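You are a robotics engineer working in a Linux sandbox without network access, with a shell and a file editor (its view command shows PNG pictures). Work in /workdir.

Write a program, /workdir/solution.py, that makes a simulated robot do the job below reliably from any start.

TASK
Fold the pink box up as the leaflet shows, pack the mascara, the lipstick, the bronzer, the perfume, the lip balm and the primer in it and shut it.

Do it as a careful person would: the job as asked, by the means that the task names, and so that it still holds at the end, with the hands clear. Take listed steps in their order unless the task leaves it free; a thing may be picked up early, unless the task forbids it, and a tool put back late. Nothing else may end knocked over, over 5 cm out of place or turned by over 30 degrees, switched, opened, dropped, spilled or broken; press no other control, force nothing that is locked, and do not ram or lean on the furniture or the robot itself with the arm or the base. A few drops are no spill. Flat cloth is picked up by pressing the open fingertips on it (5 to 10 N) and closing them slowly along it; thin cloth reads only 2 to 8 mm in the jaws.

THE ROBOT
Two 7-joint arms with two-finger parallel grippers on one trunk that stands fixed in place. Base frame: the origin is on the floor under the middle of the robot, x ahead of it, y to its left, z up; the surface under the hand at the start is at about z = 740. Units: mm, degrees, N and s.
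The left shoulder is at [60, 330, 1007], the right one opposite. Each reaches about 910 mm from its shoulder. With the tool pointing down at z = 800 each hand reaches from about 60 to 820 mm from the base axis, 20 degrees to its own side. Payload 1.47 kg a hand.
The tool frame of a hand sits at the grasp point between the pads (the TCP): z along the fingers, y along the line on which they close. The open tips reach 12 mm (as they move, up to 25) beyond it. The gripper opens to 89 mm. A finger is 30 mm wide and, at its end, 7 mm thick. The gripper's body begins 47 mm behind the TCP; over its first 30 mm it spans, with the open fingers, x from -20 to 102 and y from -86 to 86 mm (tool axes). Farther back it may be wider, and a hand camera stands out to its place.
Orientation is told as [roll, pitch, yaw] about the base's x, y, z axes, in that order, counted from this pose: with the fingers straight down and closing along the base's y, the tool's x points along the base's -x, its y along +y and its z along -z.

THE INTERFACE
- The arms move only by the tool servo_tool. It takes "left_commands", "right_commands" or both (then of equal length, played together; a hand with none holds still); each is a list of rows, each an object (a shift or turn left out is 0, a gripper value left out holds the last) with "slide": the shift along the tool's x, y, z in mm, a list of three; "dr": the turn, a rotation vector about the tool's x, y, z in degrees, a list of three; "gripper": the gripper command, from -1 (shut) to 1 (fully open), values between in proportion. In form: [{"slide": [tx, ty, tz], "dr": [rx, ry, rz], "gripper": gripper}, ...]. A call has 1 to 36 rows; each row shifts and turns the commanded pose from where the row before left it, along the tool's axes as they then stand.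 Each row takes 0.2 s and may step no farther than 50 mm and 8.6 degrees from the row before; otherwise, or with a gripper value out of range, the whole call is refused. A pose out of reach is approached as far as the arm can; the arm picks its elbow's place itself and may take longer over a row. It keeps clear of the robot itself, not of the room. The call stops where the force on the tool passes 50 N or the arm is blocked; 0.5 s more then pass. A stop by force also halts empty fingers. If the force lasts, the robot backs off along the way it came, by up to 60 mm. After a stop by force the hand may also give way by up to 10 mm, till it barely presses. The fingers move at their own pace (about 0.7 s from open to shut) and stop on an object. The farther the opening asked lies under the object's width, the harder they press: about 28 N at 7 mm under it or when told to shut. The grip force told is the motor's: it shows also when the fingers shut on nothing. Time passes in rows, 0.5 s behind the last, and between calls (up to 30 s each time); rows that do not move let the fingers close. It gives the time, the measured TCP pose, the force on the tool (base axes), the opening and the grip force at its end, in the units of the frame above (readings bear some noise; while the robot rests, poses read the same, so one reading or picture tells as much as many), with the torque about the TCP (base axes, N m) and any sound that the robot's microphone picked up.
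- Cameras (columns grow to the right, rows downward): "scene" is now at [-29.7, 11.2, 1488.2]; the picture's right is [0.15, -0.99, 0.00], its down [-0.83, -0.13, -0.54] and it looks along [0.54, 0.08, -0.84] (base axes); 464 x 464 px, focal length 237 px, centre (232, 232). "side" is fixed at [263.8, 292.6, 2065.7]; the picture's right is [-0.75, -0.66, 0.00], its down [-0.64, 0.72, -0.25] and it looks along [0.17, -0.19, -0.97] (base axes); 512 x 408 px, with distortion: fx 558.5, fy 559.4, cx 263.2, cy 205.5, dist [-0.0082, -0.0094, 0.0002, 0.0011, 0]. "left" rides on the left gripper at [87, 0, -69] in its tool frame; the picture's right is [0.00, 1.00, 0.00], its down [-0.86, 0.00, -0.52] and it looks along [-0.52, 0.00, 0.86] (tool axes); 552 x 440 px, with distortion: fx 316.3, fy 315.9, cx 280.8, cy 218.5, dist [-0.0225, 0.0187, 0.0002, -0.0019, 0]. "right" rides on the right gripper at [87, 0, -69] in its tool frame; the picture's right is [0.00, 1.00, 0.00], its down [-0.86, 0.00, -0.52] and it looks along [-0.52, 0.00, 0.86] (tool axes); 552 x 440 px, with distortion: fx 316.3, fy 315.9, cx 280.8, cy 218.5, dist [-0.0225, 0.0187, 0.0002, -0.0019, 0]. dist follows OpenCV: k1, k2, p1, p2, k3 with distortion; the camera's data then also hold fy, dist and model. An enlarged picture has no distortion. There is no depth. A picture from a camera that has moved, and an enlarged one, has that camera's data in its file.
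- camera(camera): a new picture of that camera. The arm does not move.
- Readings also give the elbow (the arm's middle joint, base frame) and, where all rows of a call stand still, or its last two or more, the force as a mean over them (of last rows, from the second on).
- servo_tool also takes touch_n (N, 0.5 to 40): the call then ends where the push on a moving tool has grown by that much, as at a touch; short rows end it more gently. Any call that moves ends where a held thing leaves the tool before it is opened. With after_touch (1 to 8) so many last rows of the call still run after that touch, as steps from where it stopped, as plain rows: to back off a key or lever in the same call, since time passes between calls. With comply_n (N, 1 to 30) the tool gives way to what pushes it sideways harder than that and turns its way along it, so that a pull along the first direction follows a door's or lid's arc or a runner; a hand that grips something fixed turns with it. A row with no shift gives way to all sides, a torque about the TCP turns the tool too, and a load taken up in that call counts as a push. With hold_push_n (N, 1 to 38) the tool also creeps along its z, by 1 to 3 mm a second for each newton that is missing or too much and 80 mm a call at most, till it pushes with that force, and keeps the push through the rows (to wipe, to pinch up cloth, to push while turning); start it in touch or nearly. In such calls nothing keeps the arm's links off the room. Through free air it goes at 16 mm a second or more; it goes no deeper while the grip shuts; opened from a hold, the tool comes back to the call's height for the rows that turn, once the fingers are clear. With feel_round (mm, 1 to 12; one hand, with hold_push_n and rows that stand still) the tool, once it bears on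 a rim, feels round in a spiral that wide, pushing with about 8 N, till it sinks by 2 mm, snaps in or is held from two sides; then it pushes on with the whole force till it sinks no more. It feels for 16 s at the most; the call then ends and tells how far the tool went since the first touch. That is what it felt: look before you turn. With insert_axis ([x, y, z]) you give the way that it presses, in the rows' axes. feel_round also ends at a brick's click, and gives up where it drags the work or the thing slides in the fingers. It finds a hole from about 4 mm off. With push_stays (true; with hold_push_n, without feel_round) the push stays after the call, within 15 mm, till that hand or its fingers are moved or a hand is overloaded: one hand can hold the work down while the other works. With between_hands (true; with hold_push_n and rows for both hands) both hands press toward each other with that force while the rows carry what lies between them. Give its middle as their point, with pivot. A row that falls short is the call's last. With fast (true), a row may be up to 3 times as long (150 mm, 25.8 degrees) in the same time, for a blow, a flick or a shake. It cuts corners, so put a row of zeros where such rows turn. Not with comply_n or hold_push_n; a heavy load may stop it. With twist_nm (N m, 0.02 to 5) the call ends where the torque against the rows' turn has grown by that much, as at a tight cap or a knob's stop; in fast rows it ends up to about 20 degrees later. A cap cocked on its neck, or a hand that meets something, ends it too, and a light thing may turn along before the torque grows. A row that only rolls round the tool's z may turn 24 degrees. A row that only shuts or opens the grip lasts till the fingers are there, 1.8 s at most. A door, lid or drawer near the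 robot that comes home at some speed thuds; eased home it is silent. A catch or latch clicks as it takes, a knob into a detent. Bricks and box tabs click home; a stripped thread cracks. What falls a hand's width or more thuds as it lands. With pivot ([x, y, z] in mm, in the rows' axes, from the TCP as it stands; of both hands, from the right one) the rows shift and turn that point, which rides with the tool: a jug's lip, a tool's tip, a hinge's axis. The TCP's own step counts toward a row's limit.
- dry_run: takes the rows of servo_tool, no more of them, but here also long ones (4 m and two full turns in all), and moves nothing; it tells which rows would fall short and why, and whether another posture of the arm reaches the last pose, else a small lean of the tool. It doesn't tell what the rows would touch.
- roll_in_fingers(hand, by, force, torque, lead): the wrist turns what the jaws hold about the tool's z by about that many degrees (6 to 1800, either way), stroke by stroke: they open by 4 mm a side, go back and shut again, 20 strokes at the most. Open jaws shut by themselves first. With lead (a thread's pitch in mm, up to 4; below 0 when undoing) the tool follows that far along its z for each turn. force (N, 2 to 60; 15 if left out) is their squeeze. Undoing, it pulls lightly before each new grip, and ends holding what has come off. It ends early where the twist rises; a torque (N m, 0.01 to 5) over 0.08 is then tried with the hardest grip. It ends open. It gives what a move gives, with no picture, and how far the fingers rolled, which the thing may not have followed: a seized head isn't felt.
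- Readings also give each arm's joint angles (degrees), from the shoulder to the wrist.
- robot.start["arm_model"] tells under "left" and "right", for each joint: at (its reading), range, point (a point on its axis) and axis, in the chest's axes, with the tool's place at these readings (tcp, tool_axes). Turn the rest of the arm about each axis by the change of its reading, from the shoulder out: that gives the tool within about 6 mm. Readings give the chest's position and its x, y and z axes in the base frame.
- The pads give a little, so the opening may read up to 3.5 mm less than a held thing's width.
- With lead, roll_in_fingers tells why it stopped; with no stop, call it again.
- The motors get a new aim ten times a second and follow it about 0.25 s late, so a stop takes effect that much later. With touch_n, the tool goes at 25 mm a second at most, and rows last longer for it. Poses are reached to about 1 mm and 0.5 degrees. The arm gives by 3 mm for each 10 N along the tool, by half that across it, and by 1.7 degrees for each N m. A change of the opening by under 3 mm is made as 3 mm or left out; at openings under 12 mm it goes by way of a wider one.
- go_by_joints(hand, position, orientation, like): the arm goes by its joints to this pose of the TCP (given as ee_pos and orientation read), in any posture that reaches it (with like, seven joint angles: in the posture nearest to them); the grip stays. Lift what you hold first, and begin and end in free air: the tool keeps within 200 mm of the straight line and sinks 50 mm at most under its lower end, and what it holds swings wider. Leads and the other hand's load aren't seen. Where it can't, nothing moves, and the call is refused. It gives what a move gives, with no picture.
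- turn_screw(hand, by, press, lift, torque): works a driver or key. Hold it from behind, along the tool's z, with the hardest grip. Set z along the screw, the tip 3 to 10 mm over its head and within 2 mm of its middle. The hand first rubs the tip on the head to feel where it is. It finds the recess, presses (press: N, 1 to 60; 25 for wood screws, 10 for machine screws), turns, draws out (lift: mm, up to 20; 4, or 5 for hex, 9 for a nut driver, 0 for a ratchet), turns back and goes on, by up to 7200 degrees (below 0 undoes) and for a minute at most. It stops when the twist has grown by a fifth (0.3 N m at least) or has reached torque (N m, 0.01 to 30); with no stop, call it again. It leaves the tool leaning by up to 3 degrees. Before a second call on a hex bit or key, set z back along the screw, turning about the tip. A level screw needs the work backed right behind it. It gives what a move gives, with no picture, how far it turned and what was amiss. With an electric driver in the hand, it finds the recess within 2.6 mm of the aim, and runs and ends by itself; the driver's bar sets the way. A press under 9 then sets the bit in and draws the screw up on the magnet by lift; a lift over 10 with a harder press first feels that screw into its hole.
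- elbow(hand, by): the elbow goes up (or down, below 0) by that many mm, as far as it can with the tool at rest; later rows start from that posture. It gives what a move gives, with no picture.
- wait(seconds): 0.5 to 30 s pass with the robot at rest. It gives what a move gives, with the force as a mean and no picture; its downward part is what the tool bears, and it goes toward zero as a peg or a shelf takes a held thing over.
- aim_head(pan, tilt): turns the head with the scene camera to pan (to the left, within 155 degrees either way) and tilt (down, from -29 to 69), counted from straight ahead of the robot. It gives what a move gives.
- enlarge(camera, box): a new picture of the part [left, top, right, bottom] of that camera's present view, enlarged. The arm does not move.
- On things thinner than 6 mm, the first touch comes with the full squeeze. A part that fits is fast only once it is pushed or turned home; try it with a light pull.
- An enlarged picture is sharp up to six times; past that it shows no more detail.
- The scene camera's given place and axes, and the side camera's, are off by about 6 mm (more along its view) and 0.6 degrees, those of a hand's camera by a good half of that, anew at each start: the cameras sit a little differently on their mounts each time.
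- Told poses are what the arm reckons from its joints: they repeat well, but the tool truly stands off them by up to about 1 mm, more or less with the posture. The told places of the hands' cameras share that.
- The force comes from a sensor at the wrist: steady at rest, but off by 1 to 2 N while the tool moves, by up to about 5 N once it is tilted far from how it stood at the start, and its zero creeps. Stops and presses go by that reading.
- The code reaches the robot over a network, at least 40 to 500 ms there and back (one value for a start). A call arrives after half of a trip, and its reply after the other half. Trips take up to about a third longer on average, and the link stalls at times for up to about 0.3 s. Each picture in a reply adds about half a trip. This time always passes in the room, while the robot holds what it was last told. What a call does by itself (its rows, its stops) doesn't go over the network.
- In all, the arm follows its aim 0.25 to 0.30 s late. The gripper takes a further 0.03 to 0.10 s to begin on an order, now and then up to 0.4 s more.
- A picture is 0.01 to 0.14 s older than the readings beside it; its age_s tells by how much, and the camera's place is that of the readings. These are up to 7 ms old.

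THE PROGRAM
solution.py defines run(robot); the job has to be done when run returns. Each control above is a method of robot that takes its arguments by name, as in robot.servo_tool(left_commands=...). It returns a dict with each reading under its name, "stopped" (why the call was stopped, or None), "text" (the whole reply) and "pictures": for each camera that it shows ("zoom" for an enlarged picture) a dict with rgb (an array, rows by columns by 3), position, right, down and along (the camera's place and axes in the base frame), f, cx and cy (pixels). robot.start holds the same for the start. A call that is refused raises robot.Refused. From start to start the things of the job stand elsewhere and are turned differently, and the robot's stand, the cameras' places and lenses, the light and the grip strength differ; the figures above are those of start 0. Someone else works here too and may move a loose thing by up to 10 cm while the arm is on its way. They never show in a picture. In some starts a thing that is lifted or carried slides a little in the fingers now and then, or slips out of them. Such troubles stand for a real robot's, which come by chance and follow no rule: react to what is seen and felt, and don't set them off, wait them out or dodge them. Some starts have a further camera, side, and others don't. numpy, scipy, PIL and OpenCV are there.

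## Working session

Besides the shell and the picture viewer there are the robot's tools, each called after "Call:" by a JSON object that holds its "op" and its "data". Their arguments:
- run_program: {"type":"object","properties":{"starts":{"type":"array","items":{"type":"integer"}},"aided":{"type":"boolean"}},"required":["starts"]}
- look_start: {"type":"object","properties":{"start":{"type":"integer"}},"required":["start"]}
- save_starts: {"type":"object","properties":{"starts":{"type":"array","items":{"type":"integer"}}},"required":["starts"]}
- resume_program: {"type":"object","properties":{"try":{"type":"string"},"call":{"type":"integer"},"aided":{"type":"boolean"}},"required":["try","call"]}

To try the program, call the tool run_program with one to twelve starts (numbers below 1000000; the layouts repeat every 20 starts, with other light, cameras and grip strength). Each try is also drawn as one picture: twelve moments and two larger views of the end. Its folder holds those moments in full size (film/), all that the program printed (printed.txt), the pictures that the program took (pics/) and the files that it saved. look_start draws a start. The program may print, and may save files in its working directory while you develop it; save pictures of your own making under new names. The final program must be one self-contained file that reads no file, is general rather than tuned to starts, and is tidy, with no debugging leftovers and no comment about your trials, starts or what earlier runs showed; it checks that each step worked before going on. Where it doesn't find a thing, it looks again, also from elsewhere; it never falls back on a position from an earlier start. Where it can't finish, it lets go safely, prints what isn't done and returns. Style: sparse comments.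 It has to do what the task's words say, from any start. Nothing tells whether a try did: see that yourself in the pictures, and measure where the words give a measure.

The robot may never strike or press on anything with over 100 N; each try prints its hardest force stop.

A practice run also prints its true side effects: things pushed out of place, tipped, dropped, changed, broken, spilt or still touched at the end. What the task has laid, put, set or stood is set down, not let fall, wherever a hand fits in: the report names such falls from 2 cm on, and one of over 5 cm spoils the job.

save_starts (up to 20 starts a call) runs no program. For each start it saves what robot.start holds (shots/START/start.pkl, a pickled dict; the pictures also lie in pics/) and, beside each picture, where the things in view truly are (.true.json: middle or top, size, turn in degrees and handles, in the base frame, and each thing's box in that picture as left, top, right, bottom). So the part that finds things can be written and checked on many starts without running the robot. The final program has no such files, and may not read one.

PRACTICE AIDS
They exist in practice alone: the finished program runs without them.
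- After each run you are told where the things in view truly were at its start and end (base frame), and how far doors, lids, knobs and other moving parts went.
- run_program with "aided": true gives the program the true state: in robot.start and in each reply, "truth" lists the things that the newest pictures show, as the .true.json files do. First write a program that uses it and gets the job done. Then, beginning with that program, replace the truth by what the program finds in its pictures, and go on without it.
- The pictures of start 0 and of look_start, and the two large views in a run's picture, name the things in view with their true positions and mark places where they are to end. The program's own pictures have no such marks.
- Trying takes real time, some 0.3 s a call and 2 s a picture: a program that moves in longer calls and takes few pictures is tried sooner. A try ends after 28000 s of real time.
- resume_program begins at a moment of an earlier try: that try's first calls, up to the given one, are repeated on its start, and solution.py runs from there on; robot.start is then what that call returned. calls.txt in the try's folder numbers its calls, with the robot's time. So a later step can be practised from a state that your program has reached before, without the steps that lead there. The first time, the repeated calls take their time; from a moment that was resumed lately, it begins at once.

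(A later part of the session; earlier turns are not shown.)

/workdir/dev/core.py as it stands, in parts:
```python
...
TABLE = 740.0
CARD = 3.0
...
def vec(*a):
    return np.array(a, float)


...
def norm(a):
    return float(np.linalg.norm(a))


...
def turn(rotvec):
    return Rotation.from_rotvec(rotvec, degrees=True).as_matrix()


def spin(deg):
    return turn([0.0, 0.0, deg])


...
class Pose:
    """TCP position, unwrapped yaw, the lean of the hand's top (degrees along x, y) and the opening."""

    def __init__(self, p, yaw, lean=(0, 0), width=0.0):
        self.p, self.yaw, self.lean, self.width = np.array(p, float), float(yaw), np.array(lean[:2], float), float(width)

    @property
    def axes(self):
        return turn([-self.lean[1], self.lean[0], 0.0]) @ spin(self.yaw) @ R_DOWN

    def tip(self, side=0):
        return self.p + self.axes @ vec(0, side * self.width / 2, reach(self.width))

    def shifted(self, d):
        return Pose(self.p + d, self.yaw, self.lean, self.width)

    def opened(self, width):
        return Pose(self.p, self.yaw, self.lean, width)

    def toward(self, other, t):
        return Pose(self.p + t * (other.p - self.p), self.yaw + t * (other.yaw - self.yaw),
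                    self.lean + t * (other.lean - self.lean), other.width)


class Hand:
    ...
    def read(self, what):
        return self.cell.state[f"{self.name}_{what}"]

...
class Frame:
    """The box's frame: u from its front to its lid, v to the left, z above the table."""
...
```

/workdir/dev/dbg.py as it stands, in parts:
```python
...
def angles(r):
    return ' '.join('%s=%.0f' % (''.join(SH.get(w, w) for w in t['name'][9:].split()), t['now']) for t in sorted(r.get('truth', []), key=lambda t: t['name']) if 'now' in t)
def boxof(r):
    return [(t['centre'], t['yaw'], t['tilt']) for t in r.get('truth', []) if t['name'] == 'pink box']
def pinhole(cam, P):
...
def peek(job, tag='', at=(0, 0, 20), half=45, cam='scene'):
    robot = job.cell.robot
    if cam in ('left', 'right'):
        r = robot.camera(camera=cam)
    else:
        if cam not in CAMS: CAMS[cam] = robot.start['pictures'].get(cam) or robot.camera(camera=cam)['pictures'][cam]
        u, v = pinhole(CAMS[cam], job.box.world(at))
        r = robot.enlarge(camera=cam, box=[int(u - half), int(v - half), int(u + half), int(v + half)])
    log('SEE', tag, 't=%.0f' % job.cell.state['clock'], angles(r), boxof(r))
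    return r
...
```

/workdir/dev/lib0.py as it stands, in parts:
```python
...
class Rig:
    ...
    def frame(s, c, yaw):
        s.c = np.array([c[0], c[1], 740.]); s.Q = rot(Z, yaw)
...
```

```bash
cd /workdir; cat > dev/vision.py <<'EOF'


def both_sides(half):
    return half + [(u, -v) for u, v in reversed(half)]


def blank():
    """The panels of the flat blank: parent, a point of the crease, the way out from it, the outline."""
    panels = {
        "bottom": (None, None, None, both_sides([(-72, 101), (71.5, 101)])),
        "front": ("bottom", (-72, 0), (-1, 0), both_sides([(-115, 102), (-72, 102)])),
        "top": ("front", (-115, 0), (-1, 0), both_sides([(-122, 100), (-115, 100)])),
        "inner": ("top", (-122, 0), (-1, 0),
                  both_sides([(-161, 38), (-164, 41), (-164, 69), (-161, 72), (-161, 95), (-122, 97.5)])),
        "back": ("bottom", (71.5, 0), (1, 0), both_sides([(71.5, 100.5), (114, 100.5)])),
        "lid": ("back", (114, 0), (1, 0), both_sides([(114, 97), (247, 97)])),
        "flap": ("lid", (247, 0), (1, 0), both_sides([(247, 91), (280, 79)]))}
    for s, name in ((1, "left"), (-1, "right")):
        def mirrored(points):
            return [(u, s * v) for u, v in points]
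        panels[f"{name} side"] = ("bottom", (0, s * 101), (0, s), mirrored([(-69, 101), (-69, 144), (68.5, 144), (68.5, 101)]))
        panels[f"{name} front ear"] = (f"{name} side", (-69, 0), (-1, 0),
                                       mirrored([(-69, 103.5), (-123, 103.5), (-123, 131), (-105, 141), (-69, 141)]))
        panels[f"{name} back ear"] = (f"{name} side", (68.5, 0), (1, 0),
                                      mirrored([(68.5, 103.5), (68.5, 141), (97, 141), (117.5, 131), (117.5, 103.5)]))
        panels[f"{name} wing"] = ("lid", (0, s * 97), (0, s),
                                  mirrored([(118, 97), (123, 111), (138, 124), (160, 130), (225, 130), (238, 97)]))
    return panels


PANELS = blank()
CREASES = list(PANELS)[1:]
CAMERAS = ("scene", "left", "right")
PINK = 0.11


def unfold(shape):
    """Each panel's turn and shift into the base frame. A shape is x, y, yaw and the creases' angles."""
    placed = {"bottom": (spin(shape[2]), vec(shape[0], shape[1], TABLE + CARD / 2))}
    for name, angle in zip(CREASES, shape[3:]):
        parent, point, out, _ = PANELS[name]
        (R, t), fold, point = placed[parent], turn(angle * vec(out[1], -out[0], 0)), vec(*point, 0)
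        placed[name] = R @ fold, t + R @ (point - fold @ point)
    return placed


def faces(shape, eye):
    """The outline of each panel's face toward the eye."""
    for name, (R, t) in unfold(shape).items():
        lift = CARD / 2 * np.sign((eye - t) @ R[:, 2])
        yield name, np.array([(*p, lift) for p in PANELS[name][3]]), R, t


def paint(size, outlines):
    mask = np.zeros(size, np.uint8)
    for outline in outlines:
        cv2.fillPoly(mask, [np.round(np.clip(outline, -4000, 4000) * 16).astype(np.int32)], 1, shift=4)
    return mask


def sample(image, q):
    q = np.asarray(q, np.float32)
    flat = q.reshape(-1, q.shape[-2], 2)
    out = cv2.remap(image, flat[..., 0], flat[..., 1], cv2.INTER_LINEAR)
    return out.reshape(q.shape[:-1] + image.shape[2:])


def grid(low, high, pitch, z):
    x, y = np.meshgrid(np.arange(low[0], high[0], pitch), np.arange(low[1], high[1], pitch))
    return np.dstack([x, y, np.full(x.shape, z)])


class View:
    """A picture, with colours told as shares of the table's. The error is the mount's shift and turn."""

    def __init__(self, name, data, white=None, error=np.zeros(6)):
        self.name, self.data, self.error = name, data, error
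        self.axes = np.column_stack([data["right"], data["down"], data["along"]])
        rgb = cv2.GaussianBlur(np.asarray(data["rgb"], np.float32), (0, 0), 0.7)
        self.size = rgb.shape[:2]
        self.white = self.table_colour(rgb) if white is None else white
        self.rgb = rgb / self.white.astype(np.float32)
        self.light = self.rgb.mean(2)
        self.shares = (self.rgb + 0.01) / (3 * self.light[..., None] + 0.03)
        self.pink = np.clip((1 - 3 * self.shares[..., 1]) / PINK, -0.3, 1.2) * np.clip(self.light / 0.12 - 1, 0, 1)
        self.pink[(self.shares[..., 0] < self.shares[..., 2] - 0.02)] = 0

    @property
    def eye(self):
        return self.data["position"] + self.axes @ self.error[:3]

    def table_colour(self, rgb):
        q = self.project(grid((380, -350), (720, 480), 6, TABLE)).reshape(-1, 2)
        colours = sample(rgb, q[self.shows(q)])
        colours = colours[colours[:, 1] > 0.6 * np.percentile(colours[:, 1], 90)]
        green = colours[:, 1] / colours.sum(1)
        return np.median(colours[green >= np.median(green)], 0)

    def depth(self, points):
        return (points - self.eye) @ self.axes[:, 2]

    def project(self, points, error=None):
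        error, data = self.error if error is None else error, self.data
        d = ((points - data["position"]) @ self.axes - error[:3]) @ turn(error[3:])
        z = np.maximum(d[..., 2], 5.0)
        x, y = d[..., 0] / z, d[..., 1] / z
        if "dist" in data:
            k1, k2, p1, p2, k3 = data["dist"]
            r2 = np.minimum(x * x + y * y, 1.5)
            swell = 1 + r2 * (k1 + r2 * (k2 + r2 * k3))
            a, b = np.clip(x, -1.2, 1.2), np.clip(y, -1.2, 1.2)
            x, y = x * swell + 2 * p1 * a * b + p2 * (r2 + 2 * a * a), y * swell + p1 * (r2 + 2 * b * b) + 2 * p2 * a * b
        return np.stack([data["cx"] + data["f"] * x, data["cy"] + data.get("fy", data["f"]) * y], -1) - 0.5

    def shows(self, q, margin=2):
        return (q > margin).all(-1) & (q[..., 0] < self.size[1] - 1 - margin) & (q[..., 1] < self.size[0] - 1 - margin)

    def silhouette(self, shape):
        outlines = []
        for _, outline, R, t in faces(shape, self.eye):
            ring = outline @ R.T + t
            ring = (ring[:, None] + np.linspace(0, 1, 6, endpoint=False)[:, None] * (np.roll(ring, -1, 0) - ring)[:, None])
            outlines.append(self.project(ring.reshape(-1, 3)))
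        return paint(self.size, outlines)

    def edges(self, shape, within):
        """Points on the box's silhouette, and the pink edges found across it within so many mm."""
        mask, names, local, world, along = self.silhouette(shape).astype(np.float32), [], [], [], []
        for name, outline, R, t in faces(shape, self.eye):
            for a, b in zip(outline, np.roll(outline, -1, 0)):
                n = int(norm(b - a) // 6)
                for point in a + (np.arange(n)[:, None] + 0.5) / max(n, 1) * (b - a):
                    names.append(name), local.append(point), world.append(R @ point + t), along.append(R @ (b - a) / norm(b - a))
        names, local, world = np.array(names), np.array(local), np.array(world)
        q, depth = self.project(world), self.depth(world)
        tangent = self.project(world + along) - q
        tangent /= np.linalg.norm(tangent, axis=1, keepdims=True) + 1e-9
        normal, scale = tangent[:, ::-1] * (1, -1), np.maximum(depth, 1) / self.data["f"]
        width = np.clip(2.5 / scale, 2.5, 8)[:, None]
        filled = sample(mask, q + width * normal) - sample(mask, q - width * normal)
        normal *= -np.sign(filled)[:, None]
        keep = (abs(filled) > 0.9) & self.shows(q, 6) & (depth > 40)
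        if not keep.any():
            return None
        names, local, q, tangent, normal, scale, width = (x[keep] for x in (names, local, q, tangent, normal, scale, width))
        stride = width / 4
        n = int(min(80, np.ceil((within / scale[:, None] / stride).max()))) + 5
        offset = np.arange(-n, n + 1) * stride
        line = q[:, None] + offset[..., None] * normal[:, None]
        pink = np.mean([sample(self.pink, line + k * (0.7 * width * tangent)[:, None]) for k in (-1, 0, 1)], 0)
        total = np.cumsum(np.minimum(pink, 1), 1)
        at = np.arange(5, 2 * n - 4)
        inside, outside = (total[:, at - 1] - total[:, at - 5]) / 4, (total[:, at + 4] - total[:, at]) / 4
        way = offset[:, at] * scale[:, None]
        score = (inside - outside) * (1 - 0.3 * abs(way) / within) * (abs(way) <= within) * self.shows(line[:, at], 4)
        rows, best = np.arange(len(q)), score.argmax(1)
        around = pink[rows[:, None], at[best][:, None] + np.arange(-4, 5)]
        high, low = around[:, :2].mean(1), around[:, -2:].mean(1)
        part = np.clip((around - low[:, None]) / np.maximum(high - low, 0.1)[:, None], 0, 1).sum(1) - 4.5
        found = q + (offset[rows, at[best]] + part * stride[:, 0])[:, None] * normal
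        lit = sample(self.light, found + 1.3 * width * normal) > 0.5 * sample(self.light, found - 1.3 * width * normal)
        good = (score[rows, best] > 0.35) & (high - low > 0.55) & (low < 0.4) & lit
        return [x[good] for x in (names, local, found, normal, scale)] if good.any() else None

    def misses(self, edges, placed, error):
        names, local, found, normal, scale = edges
        world = np.empty_like(local)
        for name in set(names):
            R, t = placed[name]
            world[names == name] = local[names == name] @ R.T + t
        return ((self.project(world, error) - found) * normal).sum(1) * scale


class Eyes:
    """Fits the box to the pictures, and learns on the way how the cameras sit on their mounts."""

    def __init__(self, robot):
        self.robot, self.white = robot, {}
        self.errors = np.zeros(18)
        self.certainty = np.diag(1 / vec(*[5] * 3, *[0.5] * 3, *([2.5] * 3 + [0.3] * 3) * 2) ** 2)
        self.first = [self.view(name, robot.start["pictures"].get(name)) for name in CAMERAS]

    def view(self, name, data=None):
        data = data or self.robot.camera(camera=name)["pictures"][name]
        view = View(name, data, self.white.get(name), self.errors.reshape(3, 6)[CAMERAS.index(name)])
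        self.white[name] = view.white
        return view

    def zoom(self, points):
        q = self.first[0].project(np.array(points))
        middle, half = (q.min(0) + q.max(0)) / 2, np.clip(np.ptp(q, axis=0).max() / 2, 39, 200)
        middle = np.clip(middle, half, np.array(self.first[0].size[::-1]) - half)
        box = [int(x) for x in (*(middle - half), *(middle + half))]
        return self.view("scene", self.robot.enlarge(camera="scene", box=box)["pictures"]["zoom"])

    def search(self, views, shape, far, yaws):
        """The place within so many mm at which the box covers the most pink."""
        pitch, size = 4.0, 330.0
        plane = grid(shape[:2] - size - far, shape[:2] + size + far, pitch, TABLE + CARD)
        maps = []
        for view in views:
            q = view.project(plane)
            maps.append((np.minimum(sample(view.pink, q), 1) - 0.3) * view.shows(q) * (view.depth(plane) > 40))
        best, n = (-np.inf, shape), int(2 * size / pitch)
        for yaw in yaws:
            turned, score = vec(*shape[:2], yaw, *shape[3:]), 0
            for view, seen in zip(views, maps):
                rings = [outline @ R.T + t - view.eye for _, outline, R, t in faces(turned, view.eye)]
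                rings = [view.eye + ring * (TABLE + CARD - view.eye[2]) / np.minimum(ring[:, 2:], -20) for ring in rings]
                mask = paint((n, n), [(ring[:, :2] - shape[:2] + size) / pitch for ring in rings])
                score = score + cv2.matchTemplate(seen.astype(np.float32), mask.astype(np.float32), cv2.TM_CCORR)
            _, top, _, place = cv2.minMaxLoc(score)
            if top > best[0]:
                best = top, vec(*(shape[:2] - far + pitch * np.array(place)), *turned[2:])
        return best[1]

    def fit(self, views, shape, play, within=(16, 10, 6, 4, 3), learn=False):
        """Gives the shape that fits the pink edges, how unsure each figure is, and the length of edge that agrees."""
        k = len(shape)
        prior = np.zeros((k + 18, k + 18))
        prior[:k, :k], prior[k:, k:] = np.diag(1 / vec(30, 30, 10, *play) ** 2), self.certainty
        start = np.concatenate([shape, self.errors])
        x = start.copy()
        for limit in within:
            seen = []
            for view in views:
                first = k + 6 * CAMERAS.index(view.name)
                view.error = x[first:first + 6].copy()
                edges = view.edges(x[:k], limit)
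                if edges:
                    seen.append((view, edges, first))
            if not seen:
                return shape, np.full(k, np.inf), 0.0

            def misses(x):
                placed = unfold(x[:k])
                return np.concatenate([view.misses(edges, placed, x[first:first + 6]) for view, edges, first in seen])
            miss = misses(x)
            slope = np.column_stack([(misses(x + 0.05 * e) - miss) / 0.05 for e in np.eye(len(x))])
            noise = np.concatenate([np.hypot(1.5, edges[4]) for _, edges, _ in seen])
            step = np.zeros(len(x))
            for tight in (0.5, 0.35, 0.25, 0.25):
                weight = 1 / noise ** 2 / (1 + ((miss + slope @ step) / (tight * limit + 0.4)) ** 2) ** 2
                curve = prior + slope.T @ (weight[:, None] * slope)
                step = np.linalg.solve(curve, prior @ (start - x) - slope.T @ (weight * miss))
            x += step
        spread = np.linalg.inv(curve)
        if learn:
            self.errors, self.certainty = x[k:], np.linalg.inv(spread[k:, k:])
        self.seen = seen
        return x[:k], np.sqrt(np.diag(spread))[:k], 6.0 * (abs(miss + slope @ step) < 1.5).sum()
EOF
cat > tools/vis.py <<'EOF'
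import sys, json, pickle, time, numpy as np, cv2
from PIL import Image
src=open('/workdir/dev/core.py').read()+open('/workdir/dev/vision.py').read()
exec(src)
np.set_printoptions(precision=1, suppress=True, linewidth=220)
class Fake:
    def __init__(s,start): s.start=start
def truth(i):
    T={}
    for c in ('scene','left','right','side'):
        try:
            for x in json.load(open(f'/workdir/shots/{i}/pics/000_{c}.true.json'))['things']: T[x['name']]=x
        except FileNotFoundError: pass
    return T
def true_yaw(T):
    b=T['pink box']; return b['yaw']+90
def draw(view, shape, edges=None, s=2):
    im=np.clip(view.rgb*170,0,255).astype(np.uint8); im=cv2.resize(im,None,fx=s,fy=s,interpolation=cv2.INTER_CUBIC)
    for _,o,R,t in faces(shape,view.eye):
        ring=o@R.T+t
        ring=(ring[:, None] + np.linspace(0, 1, 6, endpoint=False)[:, None] * (np.roll(ring, -1, 0) - ring)[:, None]).reshape(-1,3)
        if view.depth(ring).min()>20: cv2.polylines(im,[np.round(((view.project(ring)+.5)*s-.5)*16).astype(np.int32)],True,(0,0,255),1,cv2.LINE_AA,4)
    if edges:
        m=view.misses(edges,unfold(shape),view.error)
        for q,e in zip(edges[2],m): cv2.circle(im,tuple(np.round((q+.5)*s-.5).astype(int)),2,(0,200,0) if abs(e)<1.5 else (255,0,0),-1)
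    return im
def load(png):
    d=json.load(open(png.replace('.png','.json'))); d={k:(np.array(v) if isinstance(v,list) else v) for k,v in d.items()}
    d['rgb']=np.array(Image.open(png).convert('RGB')); return d
def sheet(ims, cols, out='/workdir/pics/m.png'):
    w=max(i.shape[1] for i in ims); h=max(i.shape[0] for i in ims)
    M=np.zeros((h*((len(ims)+cols-1)//cols),w*cols,3),np.uint8)
    for k,i in enumerate(ims): M[k//cols*h:k//cols*h+i.shape[0],k%cols*w:k%cols*w+i.shape[1]]=i
    Image.fromarray(M).save(out)
EOF
cat > tools/t1.py <<'EOF'
exec(open('/workdir/tools/vis.py').read())
res={}
for i in range(20):
    s=pickle.load(open(f'/workdir/shots/{i}/start.pkl','rb')); T=truth(i)
    t0=time.time()
    E=Eyes(Fake(s))
    sh=E.search(E.first, vec(490,150,0,*[0]*len(CREASES)), 200, range(-60,61,4))
    t1=time.time()
    f,sd,L=E.fit(E.first, sh, [0.01]*len(CREASES), learn=True)
    b=T['pink box']
    print(i, 'search',sh[:3]-[*b['centre'][:2],b['yaw']+90], 'fit',f[:3]-[*b['centre'][:2],b['yaw']+90], sd[:3], L, E.errors, '%.1f %.1f'%(t1-t0,time.time()-t1))
    for v,e,_ in E.seen:
        if v.name=='left':
            m=v.misses(e,unfold(f),v.error)
            for n,l,x in zip(e[0],e[1],m): res.setdefault((n,round(l[0],1),round(l[1],1)),[]).append(x)
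            if i in (0,12): sheet([draw(v,f,e,3)],1,f'/workdir/pics/v{i}.png')
pickle.dump(res,open('/workdir/pics/res.pkl','wb'))
EOF
python3 tools/t1.py
```

```text
0 search [0. 2. 1.] fit [1.8 2.  0.4] [2.2 2.2 0.2] 2520.0 [ 1.2 -3.2  2.9  0.2 -0.  -0.2 -0.3  0.9 -2.6  0.1 -0.   0.   0.4 -1.   0.6  0.3 -0.1 -0. ] 0.3 0.2
1 search [-9.  2. -2.] fit [ 1.8  0.7 -0.7] [2.2 2.3 0.2] 2280.0 [ 1.6 -5.9  2.3  0.6  0.3  0.3 -1.2  2.7 -4.5 -0.2 -0.1  0.   1.6 -1.6 -0.5  0.1  0.2 -0.2] 0.2 0.2
2 search [-1. -1. -1.] fit [-1.2 -2.6  0. ] [2.1 2.2 0.2] 2658.0 [ 0.6 -1.9  2.2 -0.1  0.1  0.  -0.9 -1.3  3.1 -0.  -0.   0.2  1.1 -1.  -0.5  0.   0.2 -0.2] 0.3 0.2
3 search [ 2.  3. -2.] fit [-1.2  2.4 -0.6] [2.5 2.8 0.3] 1932.0 [-3.5 -1.6  1.2  0.1 -0.4  0.2 -0.9 -2.9  4.   0.1 -0.1 -0.1  0.   0.   0.   0.   0.   0. ] 0.3 0.2
4 search [1. 1. 1.] fit [ 0.3 -1.9 -0.2] [1.9 2.1 0.2] 2766.0 [ 2.8 -1.1 -1.6  0.1  0.2  0.2 -1.1 -0.8 -1.6  0.  -0.2  0.1  1.8  0.8  1.9 -0.   0.  -0.1] 0.3 0.3
5 search [ 4.  3. -1.] fit [-3.2 -2.2  0.2] [2.  2.2 0.2] 2634.0 [ 0.1  1.6  0.1 -0.3  0.2  0.2 -1.7 -3.5  7.2  0.5 -0.4  0.1  1.8 -0.3 -0.3 -0.1  0.4 -0.2] 0.3 0.3
6 search [-3. -5.  1.] fit [-3.4 -3.4  0.3] [2.1 2.2 0.2] 2430.0 [ 1.7 -1.7 -3.3  0.3 -0.   0.  -0.  -2.7  8.8  0.5  0.1  0.2  0.4 -2.2 -0.2  0.1  0.1 -0.2] 0.3 0.2
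7 search [ 9. -1. -2.] fit [-1.5 -2.1 -0.1] [2.  2.1 0.2] 2394.0 [ 0.8  2.7  0.3 -0.5 -0.  -0.2  1.3 -2.8  8.3  0.1  0.   0.  -1.1 -2.2  1.2  0.3 -0.2 -0.2] 0.3 0.3
8 search [5. 2. 1.] fit [-2.7 -3.3 -0. ] [2.  2.1 0.2] 2442.0 [ 4.   0.8  1.  -0.4  0.7 -0.2 -0.6 -0.1  2.   0.3 -0.  -0.1  1.6 -1.9  1.4  0.5 -0.1 -0.1] 0.3 0.3
9 search [ 4. -3.  0.] fit [-4.4 -1.4 -0.3] [1.9 2.1 0.2] 2772.0 [-0.   0.5 -0.7 -0.1 -0.1 -0.  -2.8 -2.4  5.   0.7 -0.2  0.1  2.8 -1.2  1.5  0.3  0.2 -0.1] 0.3 0.3
10 search [ 5. -7.  2.] fit [ 2.6 -2.9  0.1] [2.  2.  0.2] 2832.0 [ 0.5  0.5 -2.8 -0.1 -0.2 -0.  -0.7 -0.1  4.7  0.1  0.1 -0.   0.9 -0.8 -2.3  0.   0.1 -0. ] 0.3 0.2
11 search [ 2. -1.  2.] fit [-3.8 -0.9  0.6] [2.  2.2 0.2] 2484.0 [ 1.7  0.3 -1.2 -0.1  0.1  0.1 -0.8 -2.1  6.6  0.3 -0.1 -0.1  1.2 -1.6  0.   0.2  0.1 -0.1] 0.2 0.2
12 search [ 2.  1. -1.] fit [ 0.9  1.7 -0.2] [2.1 2.2 0.2] 2454.0 [-1.9  4.  -3.6 -0.6 -0.6 -0.2 -1.8  0.3  2.1 -0.1 -0.2 -0.   1.2 -0.3  0.3  0.3 -0.  -0. ] 0.2 0.2
13 search [ 3. -2. -2.] fit [ 1.4 -2.6 -0.8] [2.2 2.3 0.2] 2310.0 [-1.3 -1.5  1.9 -0.1 -0.1  0.2  0.8 -0.6  1.8  0.3 -0.   0.1 -1.  -2.   1.4  0.1 -0.1 -0.4] 0.2 0.2
14 search [-4. -3. -2.] fit [-6.3 -2.6 -0.4] [2.  2.1 0.2] 2550.0 [-1.9 -1.4 -4.5  0.3 -0.3  0.1 -0.7 -5.1  5.4  0.4 -0.1  0.1  0.3  0.8  2.7  0.1 -0.2 -0. ] 0.2 0.2
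15 search [ 2. -5.  1.] fit [-0.2 -3.8 -0.3] [2.1 2.3 0.2] 2460.0 [-0.8 -1.2  3.8  0.2 -0.  -0.1 -1.3 -1.2  0.9  0.2 -0.3  0.1  1.1 -0.6  0.7  0.2  0.  -0.2] 0.2 0.2
16 search [-1. -3. -1.] fit [-1.7  1.3 -0.1] [2.1 2.1 0.2] 2502.0 [-1.1 -1.  -1.1  0.3 -0.2 -0.1 -4.3 -4.7  8.3  0.2 -0.3 -0.1  4.   0.4 -1.1  0.   0.4  0.1] 0.2 0.2
17 search [3. 2. 0.] fit [-2.6 -0.2  0.6] [2.  2.  0.2] 2388.0 [-0.  -0.3  5.5 -0.3  0.1 -0.1  0.3 -2.9  3.2  0.3  0.2 -0.  -0.4 -0.5  1.1  0.2 -0.2  0. ] 0.2 0.2
18 search [ 5. -2. -1.] fit [ 1.5 -0.9 -0.3] [2.  2.2 0.2] 2538.0 [-0.4  1.4 -1.4 -0.2 -0.1  0.1 -0.9  2.3  1.1  0.1  0.1  0.2  0.9 -2.9  0.8  0.4  0.  -0.3] 0.2 0.2
19 search [7. 4. 0.] fit [ 3.4 -3.9 -0.3] [2.1 2.3 0.2] 2382.0 [ 3.7 -0.3  5.3 -0.4  0.8 -0.1 -1.7 -0.1  3.   0.  -0.2 -0.2  2.6 -1.4 -2.2  0.2  0.3 -0. ] 0.2 0.2
```

View /workdir/pics/v12.png

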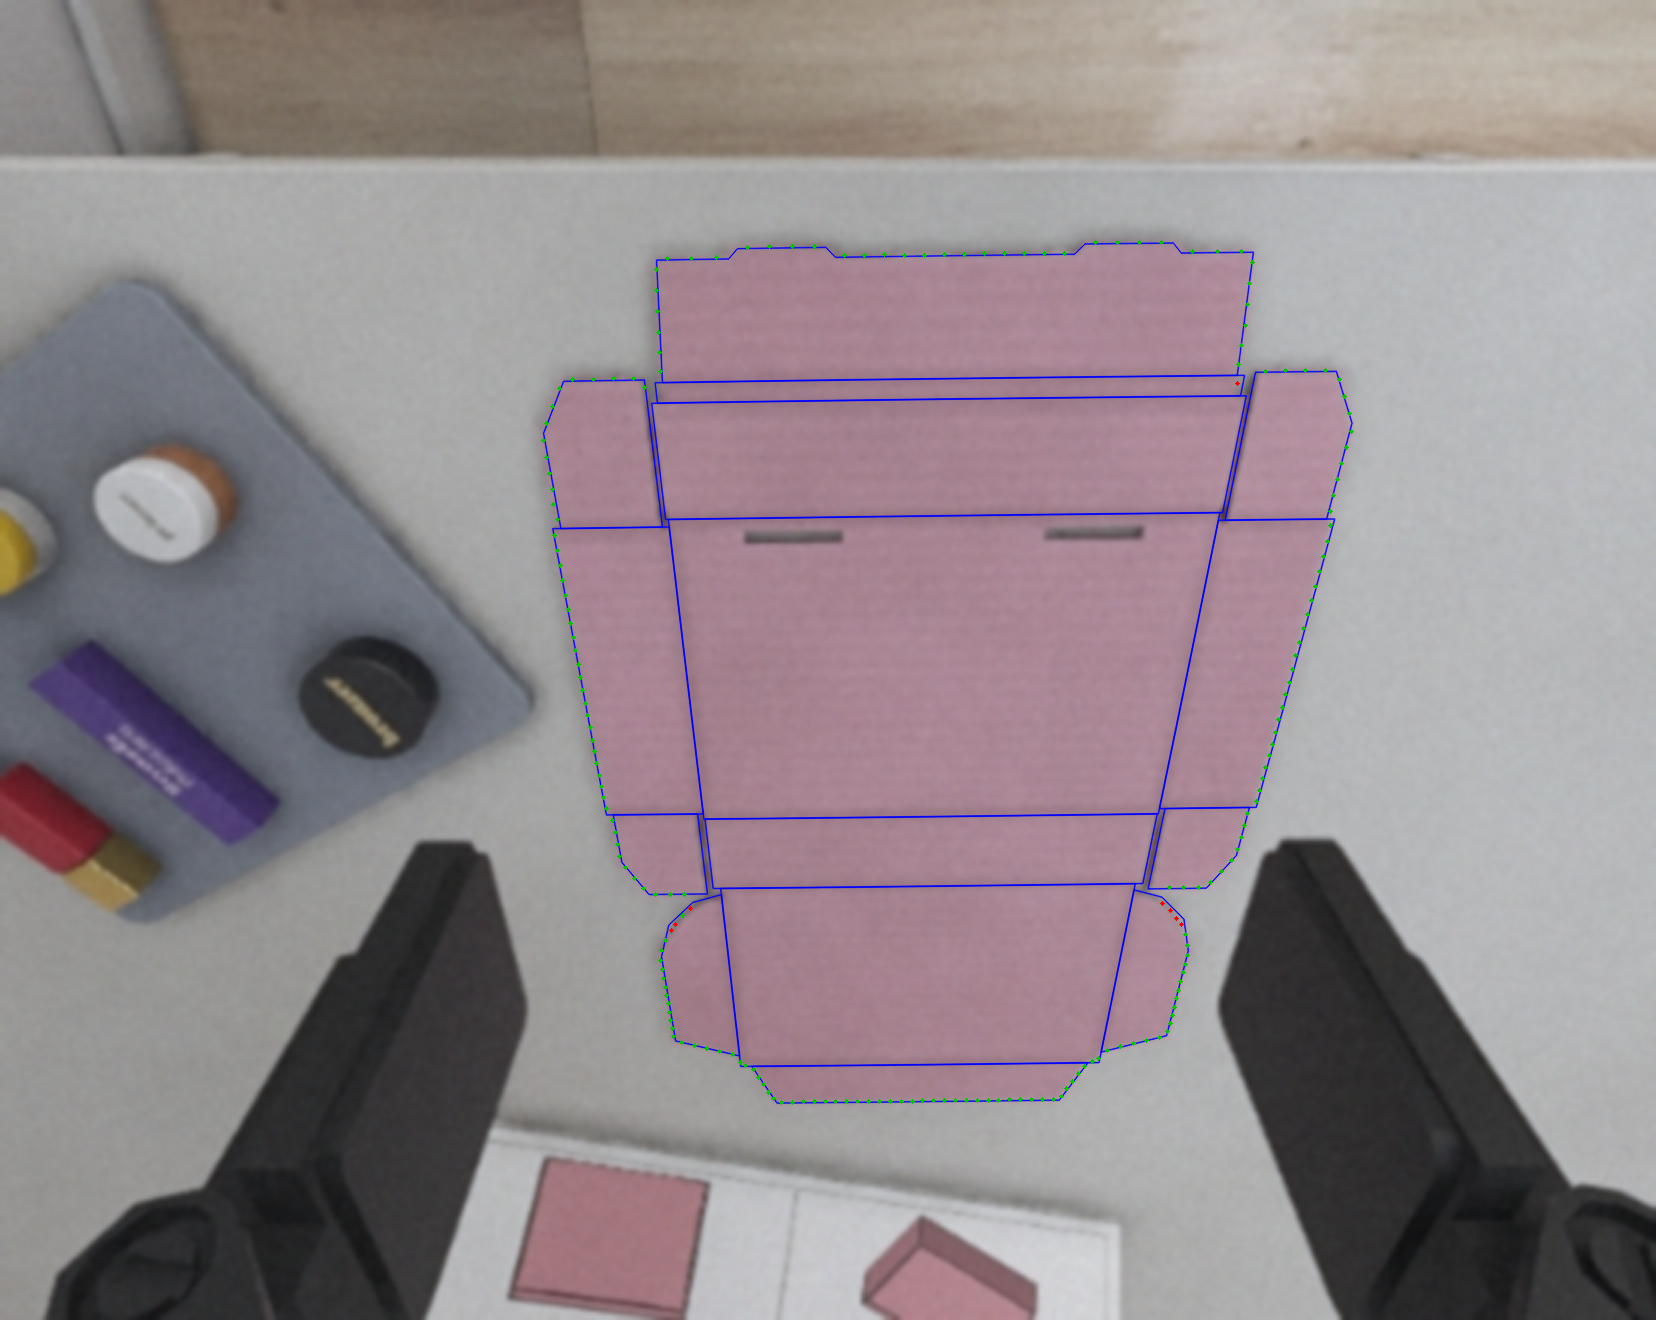

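```bash
cd /workdir; cat > tools/t2.py <<'EOF'
exec(open('/workdir/tools/vis.py').read())
rows=[]
for i in range(20):
    s=pickle.load(open(f'/workdir/shots/{i}/start.pkl','rb')); T=truth(i)
    E=Eyes(Fake(s)); b=T['pink box']
    f,sd,L=E.fit(E.first, vec(*b['centre'][:2],b['yaw']+90,*[0]*len(CREASES)), [0.01]*len(CREASES), learn=True)
    rows.append((E,f,b))
mean=np.mean([E.errors for E,_,_ in rows],0); print('mean err',np.round(mean,2)); print('mean pose', np.mean([f[:3]-[*b['centre'][:2],b['yaw']+90] for _,f,b in rows],0))
res={}
for E,f,b in rows:
    f0=f.copy(); f0[:3]-=np.mean([f[:3]-[*b['centre'][:2],b['yaw']+90] for _,f,b in rows],0)
    for v,e,_ in E.seen:
        if v.name!='left': continue
        names,local,found,normal,scale=e
        err=v.error-mean[6:12]
        # residual in the card's plane, outward positive
        P=unfold(f0)
        for n,l,q,nn in zip(names,local,found,normal):
            R,t=P[n]; w=R@l+t
            J=np.array([(v.project(w+R[:,k],err)-v.project(w,err))@nn for k in (0,1)])
            d=(q-v.project(w,err))@nn
            res.setdefault((n,round(l[0],1),round(l[1],1)),[]).append(d/np.linalg.norm(J))
last=None
for k in sorted(res):
    if len(res[k])<5: continue
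    if k[0]!=last: print('\n'+k[0],end=': '); last=k[0]
    print('(%.0f,%.0f)%+.1f'%(k[1],k[2],np.median(res[k])),end=' ')
EOF
python3 tools/t2.py
```

```text
mean err [ 0.4 -0.5  0.3 -0.1  0.   0.  -1.  -1.4  3.3  0.2 -0.1  0.   1.1 -1.   0.3  0.2  0.1 -0.1]
mean pose [-0.9 -1.3 -0.1]

flap: (250,-90)+2.5 (250,90)+3.4 (257,-87)+2.5 (257,87)+3.4 (264,-85)+2.6 (264,85)+3.4 (270,-83)+2.7 (270,83)+3.5 (277,-80)+2.6 (277,80)+3.4 (280,-76)+5.3 (280,-70)+5.5 (280,-64)+5.5 (280,-58)+5.6 (280,-52)+5.5 (280,-46)+5.4 (280,-40)+5.5 (280,-33)+5.5 (280,-27)+5.6 (280,-21)+5.6 (280,-15)+5.6 (280,-9)+5.4 (280,-3)+5.5 (280,3)+5.6 (280,9)+5.6 (280,15)+5.6 (280,21)+5.5 (280,27)+5.6 (280,33)+5.5 (280,40)+5.5 (280,46)+5.6 (280,52)+5.6 (280,58)+5.6 (280,64)+5.7 (280,70)+5.7 (280,76)+5.5 
inner: (-164,-66)+0.3 (-164,-58)+0.3 (-164,-52)+0.3 (-164,-44)+0.3 (-164,44)+0.3 (-164,52)+0.3 (-164,58)+0.3 (-164,66)+0.3 (-161,-91)+0.3 (-161,-84)+0.4 (-161,-76)+0.4 (-161,-35)+0.2 (-161,-28)+0.1 (-161,-22)+0.1 (-161,-16)+0.2 (-161,-10)+0.3 (-161,-3)+0.3 (-161,3)+0.3 (-161,10)+0.4 (-161,16)+0.4 (-161,22)+0.4 (-161,28)+0.4 (-161,35)+0.4 (-161,76)+0.3 (-161,84)+0.2 (-161,91)+0.2 (-158,-95)+0.6 (-158,95)+2.1 (-151,-96)+0.7 (-151,96)+1.9 (-145,-96)+0.7 (-145,96)+2.1 (-138,-96)+0.8 (-138,96)+2.1 (-132,-97)+0.7 (-132,97)+1.9 (-125,-97)+0.8 (-125,97)+2.0 
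left back ear: (72,141)+2.5 (79,141)+2.5 (86,141)+2.5 (93,141)+2.5 (100,139)+3.6 (107,136)+3.5 (114,133)+3.4 (118,114)+3.2 (118,121)+3.3 (118,128)+3.2 
left front ear: (-123,107)-0.1 (-123,114)-0.0 (-123,121)-0.0 (-123,128)-0.1 (-120,104)-1.5 (-120,133)+2.0 (-114,136)+1.9 (-108,139)+1.7 (-102,141)+2.7 (-96,141)+2.7 (-90,141)+2.7 (-84,141)+2.4 (-78,141)+2.6 (-72,141)+2.7 
left side: (-66,144)+1.6 (-60,144)+1.8 (-53,144)+1.9 (-47,144)+1.8 (-41,144)+1.9 (-35,144)+1.9 (-28,144)+1.9 (-22,144)+1.8 (-16,144)+1.8 (-10,144)+1.8 (-3,144)+1.9 (3,144)+1.9 (9,144)+1.9 (15,144)+1.9 (22,144)+1.9 (28,144)+1.9 (34,144)+1.9 (40,144)+1.9 (47,144)+1.9 (53,144)+1.9 (59,144)+1.8 (65,144)+1.5 
left wing: (119,100)-3.1 (126,113)-2.8 (130,118)-2.7 (136,122)-3.4 (142,125)-0.7 (149,127)+0.8 (156,129)+1.4 (163,130)+2.7 (170,130)+2.6 (176,130)+2.7 (183,130)+2.7 (189,130)+2.6 (196,130)+2.7 (202,130)+2.7 (209,130)+2.7 (215,130)+2.7 (222,130)+2.5 (226,127)+5.5 (229,120)+5.7 (232,114)+5.7 (234,107)+5.5 (237,100)+5.6 
lid: (238,97)+2.6 (244,-97)+0.9 (244,97)+1.6 (247,-94)+4.2 (247,94)+4.7 
right back ear: (72,-141)+1.8 (79,-141)+1.7 (86,-141)+1.7 (93,-141)+1.6 (100,-139)+2.7 (107,-136)+2.7 (114,-133)+2.6 (118,-128)+3.1 (118,-121)+3.2 (118,-114)+3.2 
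right front ear: (-123,-128)+0.3 (-123,-121)+0.2 (-123,-114)+0.3 (-123,-107)+0.2 (-120,-133)+1.0 (-120,-104)-0.7 (-114,-136)+1.0 (-108,-139)+0.8 (-102,-141)+1.4 (-96,-141)+1.6 (-90,-141)+1.6 (-84,-141)+1.5 (-78,-141)+1.3 (-72,-141)+1.5 
right side: (-66,-144)+0.6 (-60,-144)+0.9 (-53,-144)+0.9 (-47,-144)+0.9 (-41,-144)+0.9 (-35,-144)+1.0 (-28,-144)+1.1 (-22,-144)+1.1 (-16,-144)+1.1 (-10,-144)+1.1 (-3,-144)+1.1 (3,-144)+1.1 (9,-144)+1.1 (15,-144)+1.1 (22,-144)+1.1 (28,-144)+1.1 (34,-144)+1.1 (40,-144)+1.2 (47,-144)+1.1 (53,-144)+1.1 (59,-144)+1.2 (65,-144)+0.8 
right wing: (119,-100)-2.4 (126,-113)-3.5 (130,-118)-3.2 (136,-122)-4.0 (142,-125)-1.6 (149,-127)+0.1 (156,-129)+0.6 (163,-130)+1.7 (170,-130)+1.9 (176,-130)+1.8 (183,-130)+1.8 (189,-130)+2.0 (196,-130)+1.9 (202,-130)+1.8 (209,-130)+1.7 (215,-130)+1.8 (222,-130)+1.7 (226,-127)+5.1 (229,-120)+5.3 (232,-114)+5.3 (234,-107)+5.3 (237,-100)+5.3 
top: (-118,-100)-1.2 
```

```bash
cd /workdir; cat > tools/t3.py <<'EOF'
exec(open('/workdir/tools/vis.py').read())
acc={}
for i in range(20):
    T=truth(i); b=T['pink box']
    F=Frame(*b['centre'][:2],b['yaw']+90)
    for n,x in T.items():
        if 'pink box ' in n and 'centre' in x:
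            for k in ('centre','pivot'):
                acc.setdefault((n,k),[]).append(F.local(np.array(x[k],float)))
            for h in x.get('handles',[]): acc.setdefault((n,'handle'),[]).append(F.local(np.array(h,float)))
for k in sorted(acc): print(k,len(acc[k]),np.round(np.mean(acc[k],0),1))
EOF
python3 tools/t3.py
```

```text
('pink box back wall', 'centre') 15 [93.1 -0.1  1. ]
('pink box back wall', 'pivot') 15 [71.5 -0.   1. ]
('pink box front wall', 'centre') 20 [-93.4   0.1   1. ]
('pink box front wall', 'pivot') 20 [-71.7   0.1   1. ]
('pink box inner wall', 'centre') 18 [-142.6    0.     1. ]
('pink box inner wall', 'handle') 18 [-155.7    0.1    1. ]
('pink box inner wall', 'pivot') 18 [-121.5    0.1    1. ]
('pink box left back ear', 'centre') 4 [ 92.7 122.8   1. ]
('pink box left back ear', 'handle') 4 [110.7 113.7   1. ]
('pink box left back ear', 'pivot') 4 [ 68.5 123.6   1. ]
('pink box left front ear', 'centre') 12 [-95.4 123.1   1. ]
('pink box left front ear', 'handle') 12 [-116.2  114.2    1. ]
('pink box left front ear', 'pivot') 12 [-68.2 123.8   1. ]
('pink box left lid wing', 'centre') 1 [183.8 113.1   1. ]
('pink box left lid wing', 'handle') 1 [194.  123.3   1. ]
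('pink box left lid wing', 'pivot') 1 [181.   96.3   1. ]
('pink box left side', 'centre') 13 [  0.2 123.1   1. ]
('pink box left side', 'pivot') 13 [  0.1 101.5   1. ]
('pink box lid', 'centre') 2 [181.3  -1.    1. ]
('pink box lid', 'pivot') 2 [114.1  -0.6   1. ]
('pink box right back ear', 'centre') 7 [  92.5 -122.7    1. ]
('pink box right back ear', 'handle') 7 [ 110.6 -118.6    1. ]
('pink box right back ear', 'pivot') 7 [  68.2 -123.3    1. ]
('pink box right front ear', 'centre') 17 [ -95.4 -122.8    1. ]
('pink box right front ear', 'handle') 17 [-116.3 -118.6    1. ]
('pink box right front ear', 'pivot') 17 [ -68.4 -123.7    1. ]
('pink box right lid wing', 'centre') 1 [ 183.1 -114.7    1. ]
('pink box right lid wing', 'handle') 1 [ 192.5 -125.4    1. ]
('pink box right lid wing', 'pivot') 1 [180.6 -98.8   1. ]
('pink box right side', 'centre') 18 [  -0.2 -123.1    1. ]
('pink box right side', 'pivot') 18 [  -0.1 -101.4    1. ]
('pink box wall top', 'centre') 18 [-118.3   -0.1    1. ]
('pink box wall top', 'pivot') 18 [-114.7    0.1    1. ]
```

```bash
cd /workdir; python3 - <<'EOF'
s=open('dev/vision.py').read()
a=s.index('    panels = {\n'); b=s.index('    return panels')
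s=s[:a]+'''    panels = {
        "bottom": (None, None, None, both_sides([(-71.6, 101.5), (71.6, 101.5)])),
        "front": ("bottom", (-71.6, 0), (-1, 0), both_sides([(-114.7, 102), (-71.6, 102)])),
        "top": ("front", (-114.7, 0), (-1, 0), both_sides([(-121.5, 98.5), (-114.7, 98.5)])),
        "inner": ("top", (-121.5, 0), (-1, 0),
                  both_sides([(-160.7, 38), (-163.7, 41), (-163.7, 69), (-160.7, 72), (-160.7, 95), (-121.5, 97.5)])),
        "back": ("bottom", (71.6, 0), (1, 0), both_sides([(71.6, 100.5), (114.6, 100.5)])),
        "lid": ("back", (114.6, 0), (1, 0), both_sides([(114.6, 97.5), (248, 97.5)])),
        "flap": ("lid", (248, 0), (1, 0), both_sides([(248, 92), (282, 79.5)]))}
    for s, name in ((1, "left"), (-1, "right")):
        def mirrored(*points):
            return [(u, s * v) for u, v in points]
        side = f"{name} side"
        panels[side] = "bottom", (0, s * 101.5), (0, s), mirrored((-68.4, 101.5), (-68.4, 144.6), (68.4, 144.6), (68.4, 101.5))
        panels[f"{name} front ear"] = side, (-68.4, 0), (-1, 0), mirrored(
            (-68.4, 103.5), (-122.4, 103.5), (-122.4, 132), (-105, 142.3), (-68.4, 142.3))
        panels[f"{name} back ear"] = side, (68.4, 0), (1, 0), mirrored(
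            (68.4, 103.5), (68.4, 142.3), (99, 142.3), (117, 132), (117, 103.5))
        panels[f"{name} wing"] = "lid", (0, s * 97.5), (0, s), mirrored(
            (122, 97.5), (128, 110), (141, 122), (163, 131), (227, 131), (240, 97.5))
'''+s[b:]
old=s[s.index("        around = pink[rows"):s.index("        found = q + (offset")]
new='''        span = at[best][:, None] + np.arange(-4, 5)
        around = pink[rows[:, None], span]
        high, low = around[:, :2].mean(1), around[:, -2:].mean(1)
        around = around * sample(self.light, line[rows[:, None], span])
        around -= around[:, -2:].mean(1, keepdims=True)
        part = np.clip(around / np.maximum(around[:, :2].mean(1, keepdims=True), 0.02), 0, 1).sum(1) - 4.5
'''
s=s.replace(old,new)
open('dev/vision.py','w').write(s)
EOF
python3 tools/t2.py
```

```text
mean err [ 0.3 -0.5 -0.4 -0.  -0.   0.  -0.5 -0.5  2.   0.2 -0.   0.1  0.5 -0.8  0.1  0.1  0.1 -0.1]
mean pose [-1.4 -0.3 -0.1]

flap: (251,-91)+1.6 (251,91)+2.4 (256,-89)+1.4 (256,89)+2.4 (262,-87)+1.5 (262,87)+2.4 (268,-85)+1.7 (268,85)+2.5 (274,-83)+1.7 (274,83)+2.5 (279,-80)+1.5 (279,80)+2.3 (282,-76)+3.6 (282,-70)+3.8 (282,-64)+3.7 (282,-58)+3.8 (282,-52)+3.8 (282,-46)+3.6 (282,-40)+3.7 (282,-34)+3.8 (282,-28)+3.9 (282,-21)+3.8 (282,-15)+3.7 (282,-9)+3.7 (282,-3)+3.7 (282,3)+3.8 (282,9)+3.8 (282,15)+3.8 (282,21)+3.7 (282,28)+3.7 (282,34)+3.7 (282,40)+3.7 (282,46)+3.8 (282,52)+3.8 (282,58)+3.8 (282,64)+3.9 (282,70)+3.8 (282,76)+3.7 
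inner: (-164,-66)+0.7 (-164,-58)+0.7 (-164,-52)+0.7 (-164,-44)+0.6 (-164,44)+0.7 (-164,52)+0.7 (-164,58)+0.7 (-164,66)+0.7 (-161,-91)+0.7 (-161,-84)+0.7 (-161,-76)+0.8 (-161,-35)+0.6 (-161,-28)+0.5 (-161,-22)+0.5 (-161,-16)+0.6 (-161,-10)+0.7 (-161,-3)+0.6 (-161,3)+0.6 (-161,10)+0.7 (-161,16)+0.7 (-161,22)+0.7 (-161,28)+0.7 (-161,35)+0.7 (-161,76)+0.7 (-161,84)+0.7 (-161,91)+0.7 (-157,-95)+0.2 (-157,95)+1.9 (-151,-96)+0.6 (-151,96)+1.9 (-144,-96)+0.6 (-144,96)+2.0 (-138,-96)+0.8 (-138,96)+2.0 (-131,-97)+0.7 (-131,97)+2.0 (-125,-97)+0.8 (-125,97)+2.1 
left back ear: (72,142)+1.8 (78,142)+1.5 (84,142)+1.6 (90,142)+1.6 (96,142)+1.5 (102,141)+2.3 (108,137)+2.5 (114,134)+2.7 (117,107)+3.0 (117,114)+3.5 (117,121)+3.4 (117,128)+3.2 
left front ear: (-122,107)+0.5 (-122,114)+0.5 (-122,121)+0.5 (-122,128)+0.4 (-120,134)+1.6 (-119,104)-2.0 (-114,137)+1.3 (-108,141)+1.0 (-102,142)+1.6 (-96,142)+1.7 (-90,142)+1.7 (-84,142)+1.6 (-78,142)+1.6 (-72,142)+1.6 
left side: (-65,145)+1.1 (-59,145)+1.4 (-53,145)+1.4 (-47,145)+1.3 (-40,145)+1.3 (-34,145)+1.4 (-28,145)+1.3 (-22,145)+1.4 (-16,145)+1.4 (-9,145)+1.3 (-3,145)+1.4 (3,145)+1.4 (9,145)+1.3 (16,145)+1.3 (22,145)+1.3 (28,145)+1.4 (34,145)+1.4 (40,145)+1.4 (47,145)+1.3 (53,145)+1.3 (59,145)+1.3 (65,145)+1.2 
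left wing: (124,101)+0.0 (126,107)-0.6 (131,113)+0.1 (138,119)-0.2 (145,124)+0.7 (152,126)+1.3 (159,130)+1.3 (166,131)+1.9 (173,131)+1.9 (179,131)+1.8 (185,131)+1.8 (192,131)+1.8 (198,131)+1.9 (205,131)+1.9 (211,131)+1.9 (217,131)+1.9 (224,131)+1.7 (228,128)+3.7 (231,121)+3.8 (234,114)+3.8 (236,108)+3.7 (239,101)+4.0 
lid: (245,-98)+0.4 (245,98)+1.3 (248,-94)+3.0 (248,94)+3.2 
right back ear: (72,-142)+0.8 (78,-142)+0.5 (84,-142)+0.6 (90,-142)+0.6 (96,-142)+0.5 (102,-141)+1.2 (108,-137)+1.7 (114,-134)+1.9 (117,-128)+3.4 (117,-121)+3.6 (117,-114)+3.6 (117,-107)+3.1 
right front ear: (-122,-128)+0.6 (-122,-121)+0.6 (-122,-114)+0.6 (-122,-107)+0.6 (-120,-134)+0.5 (-119,-104)-0.8 (-114,-137)+0.3 (-108,-141)-0.1 (-102,-142)+0.1 (-96,-142)+0.3 (-90,-142)+0.3 (-84,-142)+0.3 (-78,-142)+0.3 (-72,-142)+0.3 
right side: (-65,-145)+0.0 (-59,-145)+0.1 (-53,-145)+0.1 (-47,-145)+0.2 (-40,-145)+0.1 (-34,-145)+0.2 (-28,-145)+0.3 (-22,-145)+0.3 (-16,-145)+0.3 (-9,-145)+0.3 (-3,-145)+0.3 (3,-145)+0.3 (9,-145)+0.3 (16,-145)+0.3 (22,-145)+0.2 (28,-145)+0.3 (34,-145)+0.3 (40,-145)+0.3 (47,-145)+0.3 (53,-145)+0.4 (59,-145)+0.4 (65,-145)+0.2 
right wing: (124,-101)+0.2 (126,-107)-0.9 (131,-113)-0.3 (138,-119)-0.7 (145,-124)-0.1 (152,-126)+0.4 (159,-130)+0.5 (166,-131)+1.0 (173,-131)+1.0 (179,-131)+1.0 (185,-131)+1.0 (192,-131)+1.1 (198,-131)+1.1 (205,-131)+1.0 (211,-131)+1.0 (217,-131)+1.1 (224,-131)+0.9 (228,-128)+3.2 (231,-121)+3.4 (234,-114)+3.4 (236,-108)+3.5 (239,-101)+3.5 
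top: (-118,-98)-0.1 (-118,98)+1.3 
```

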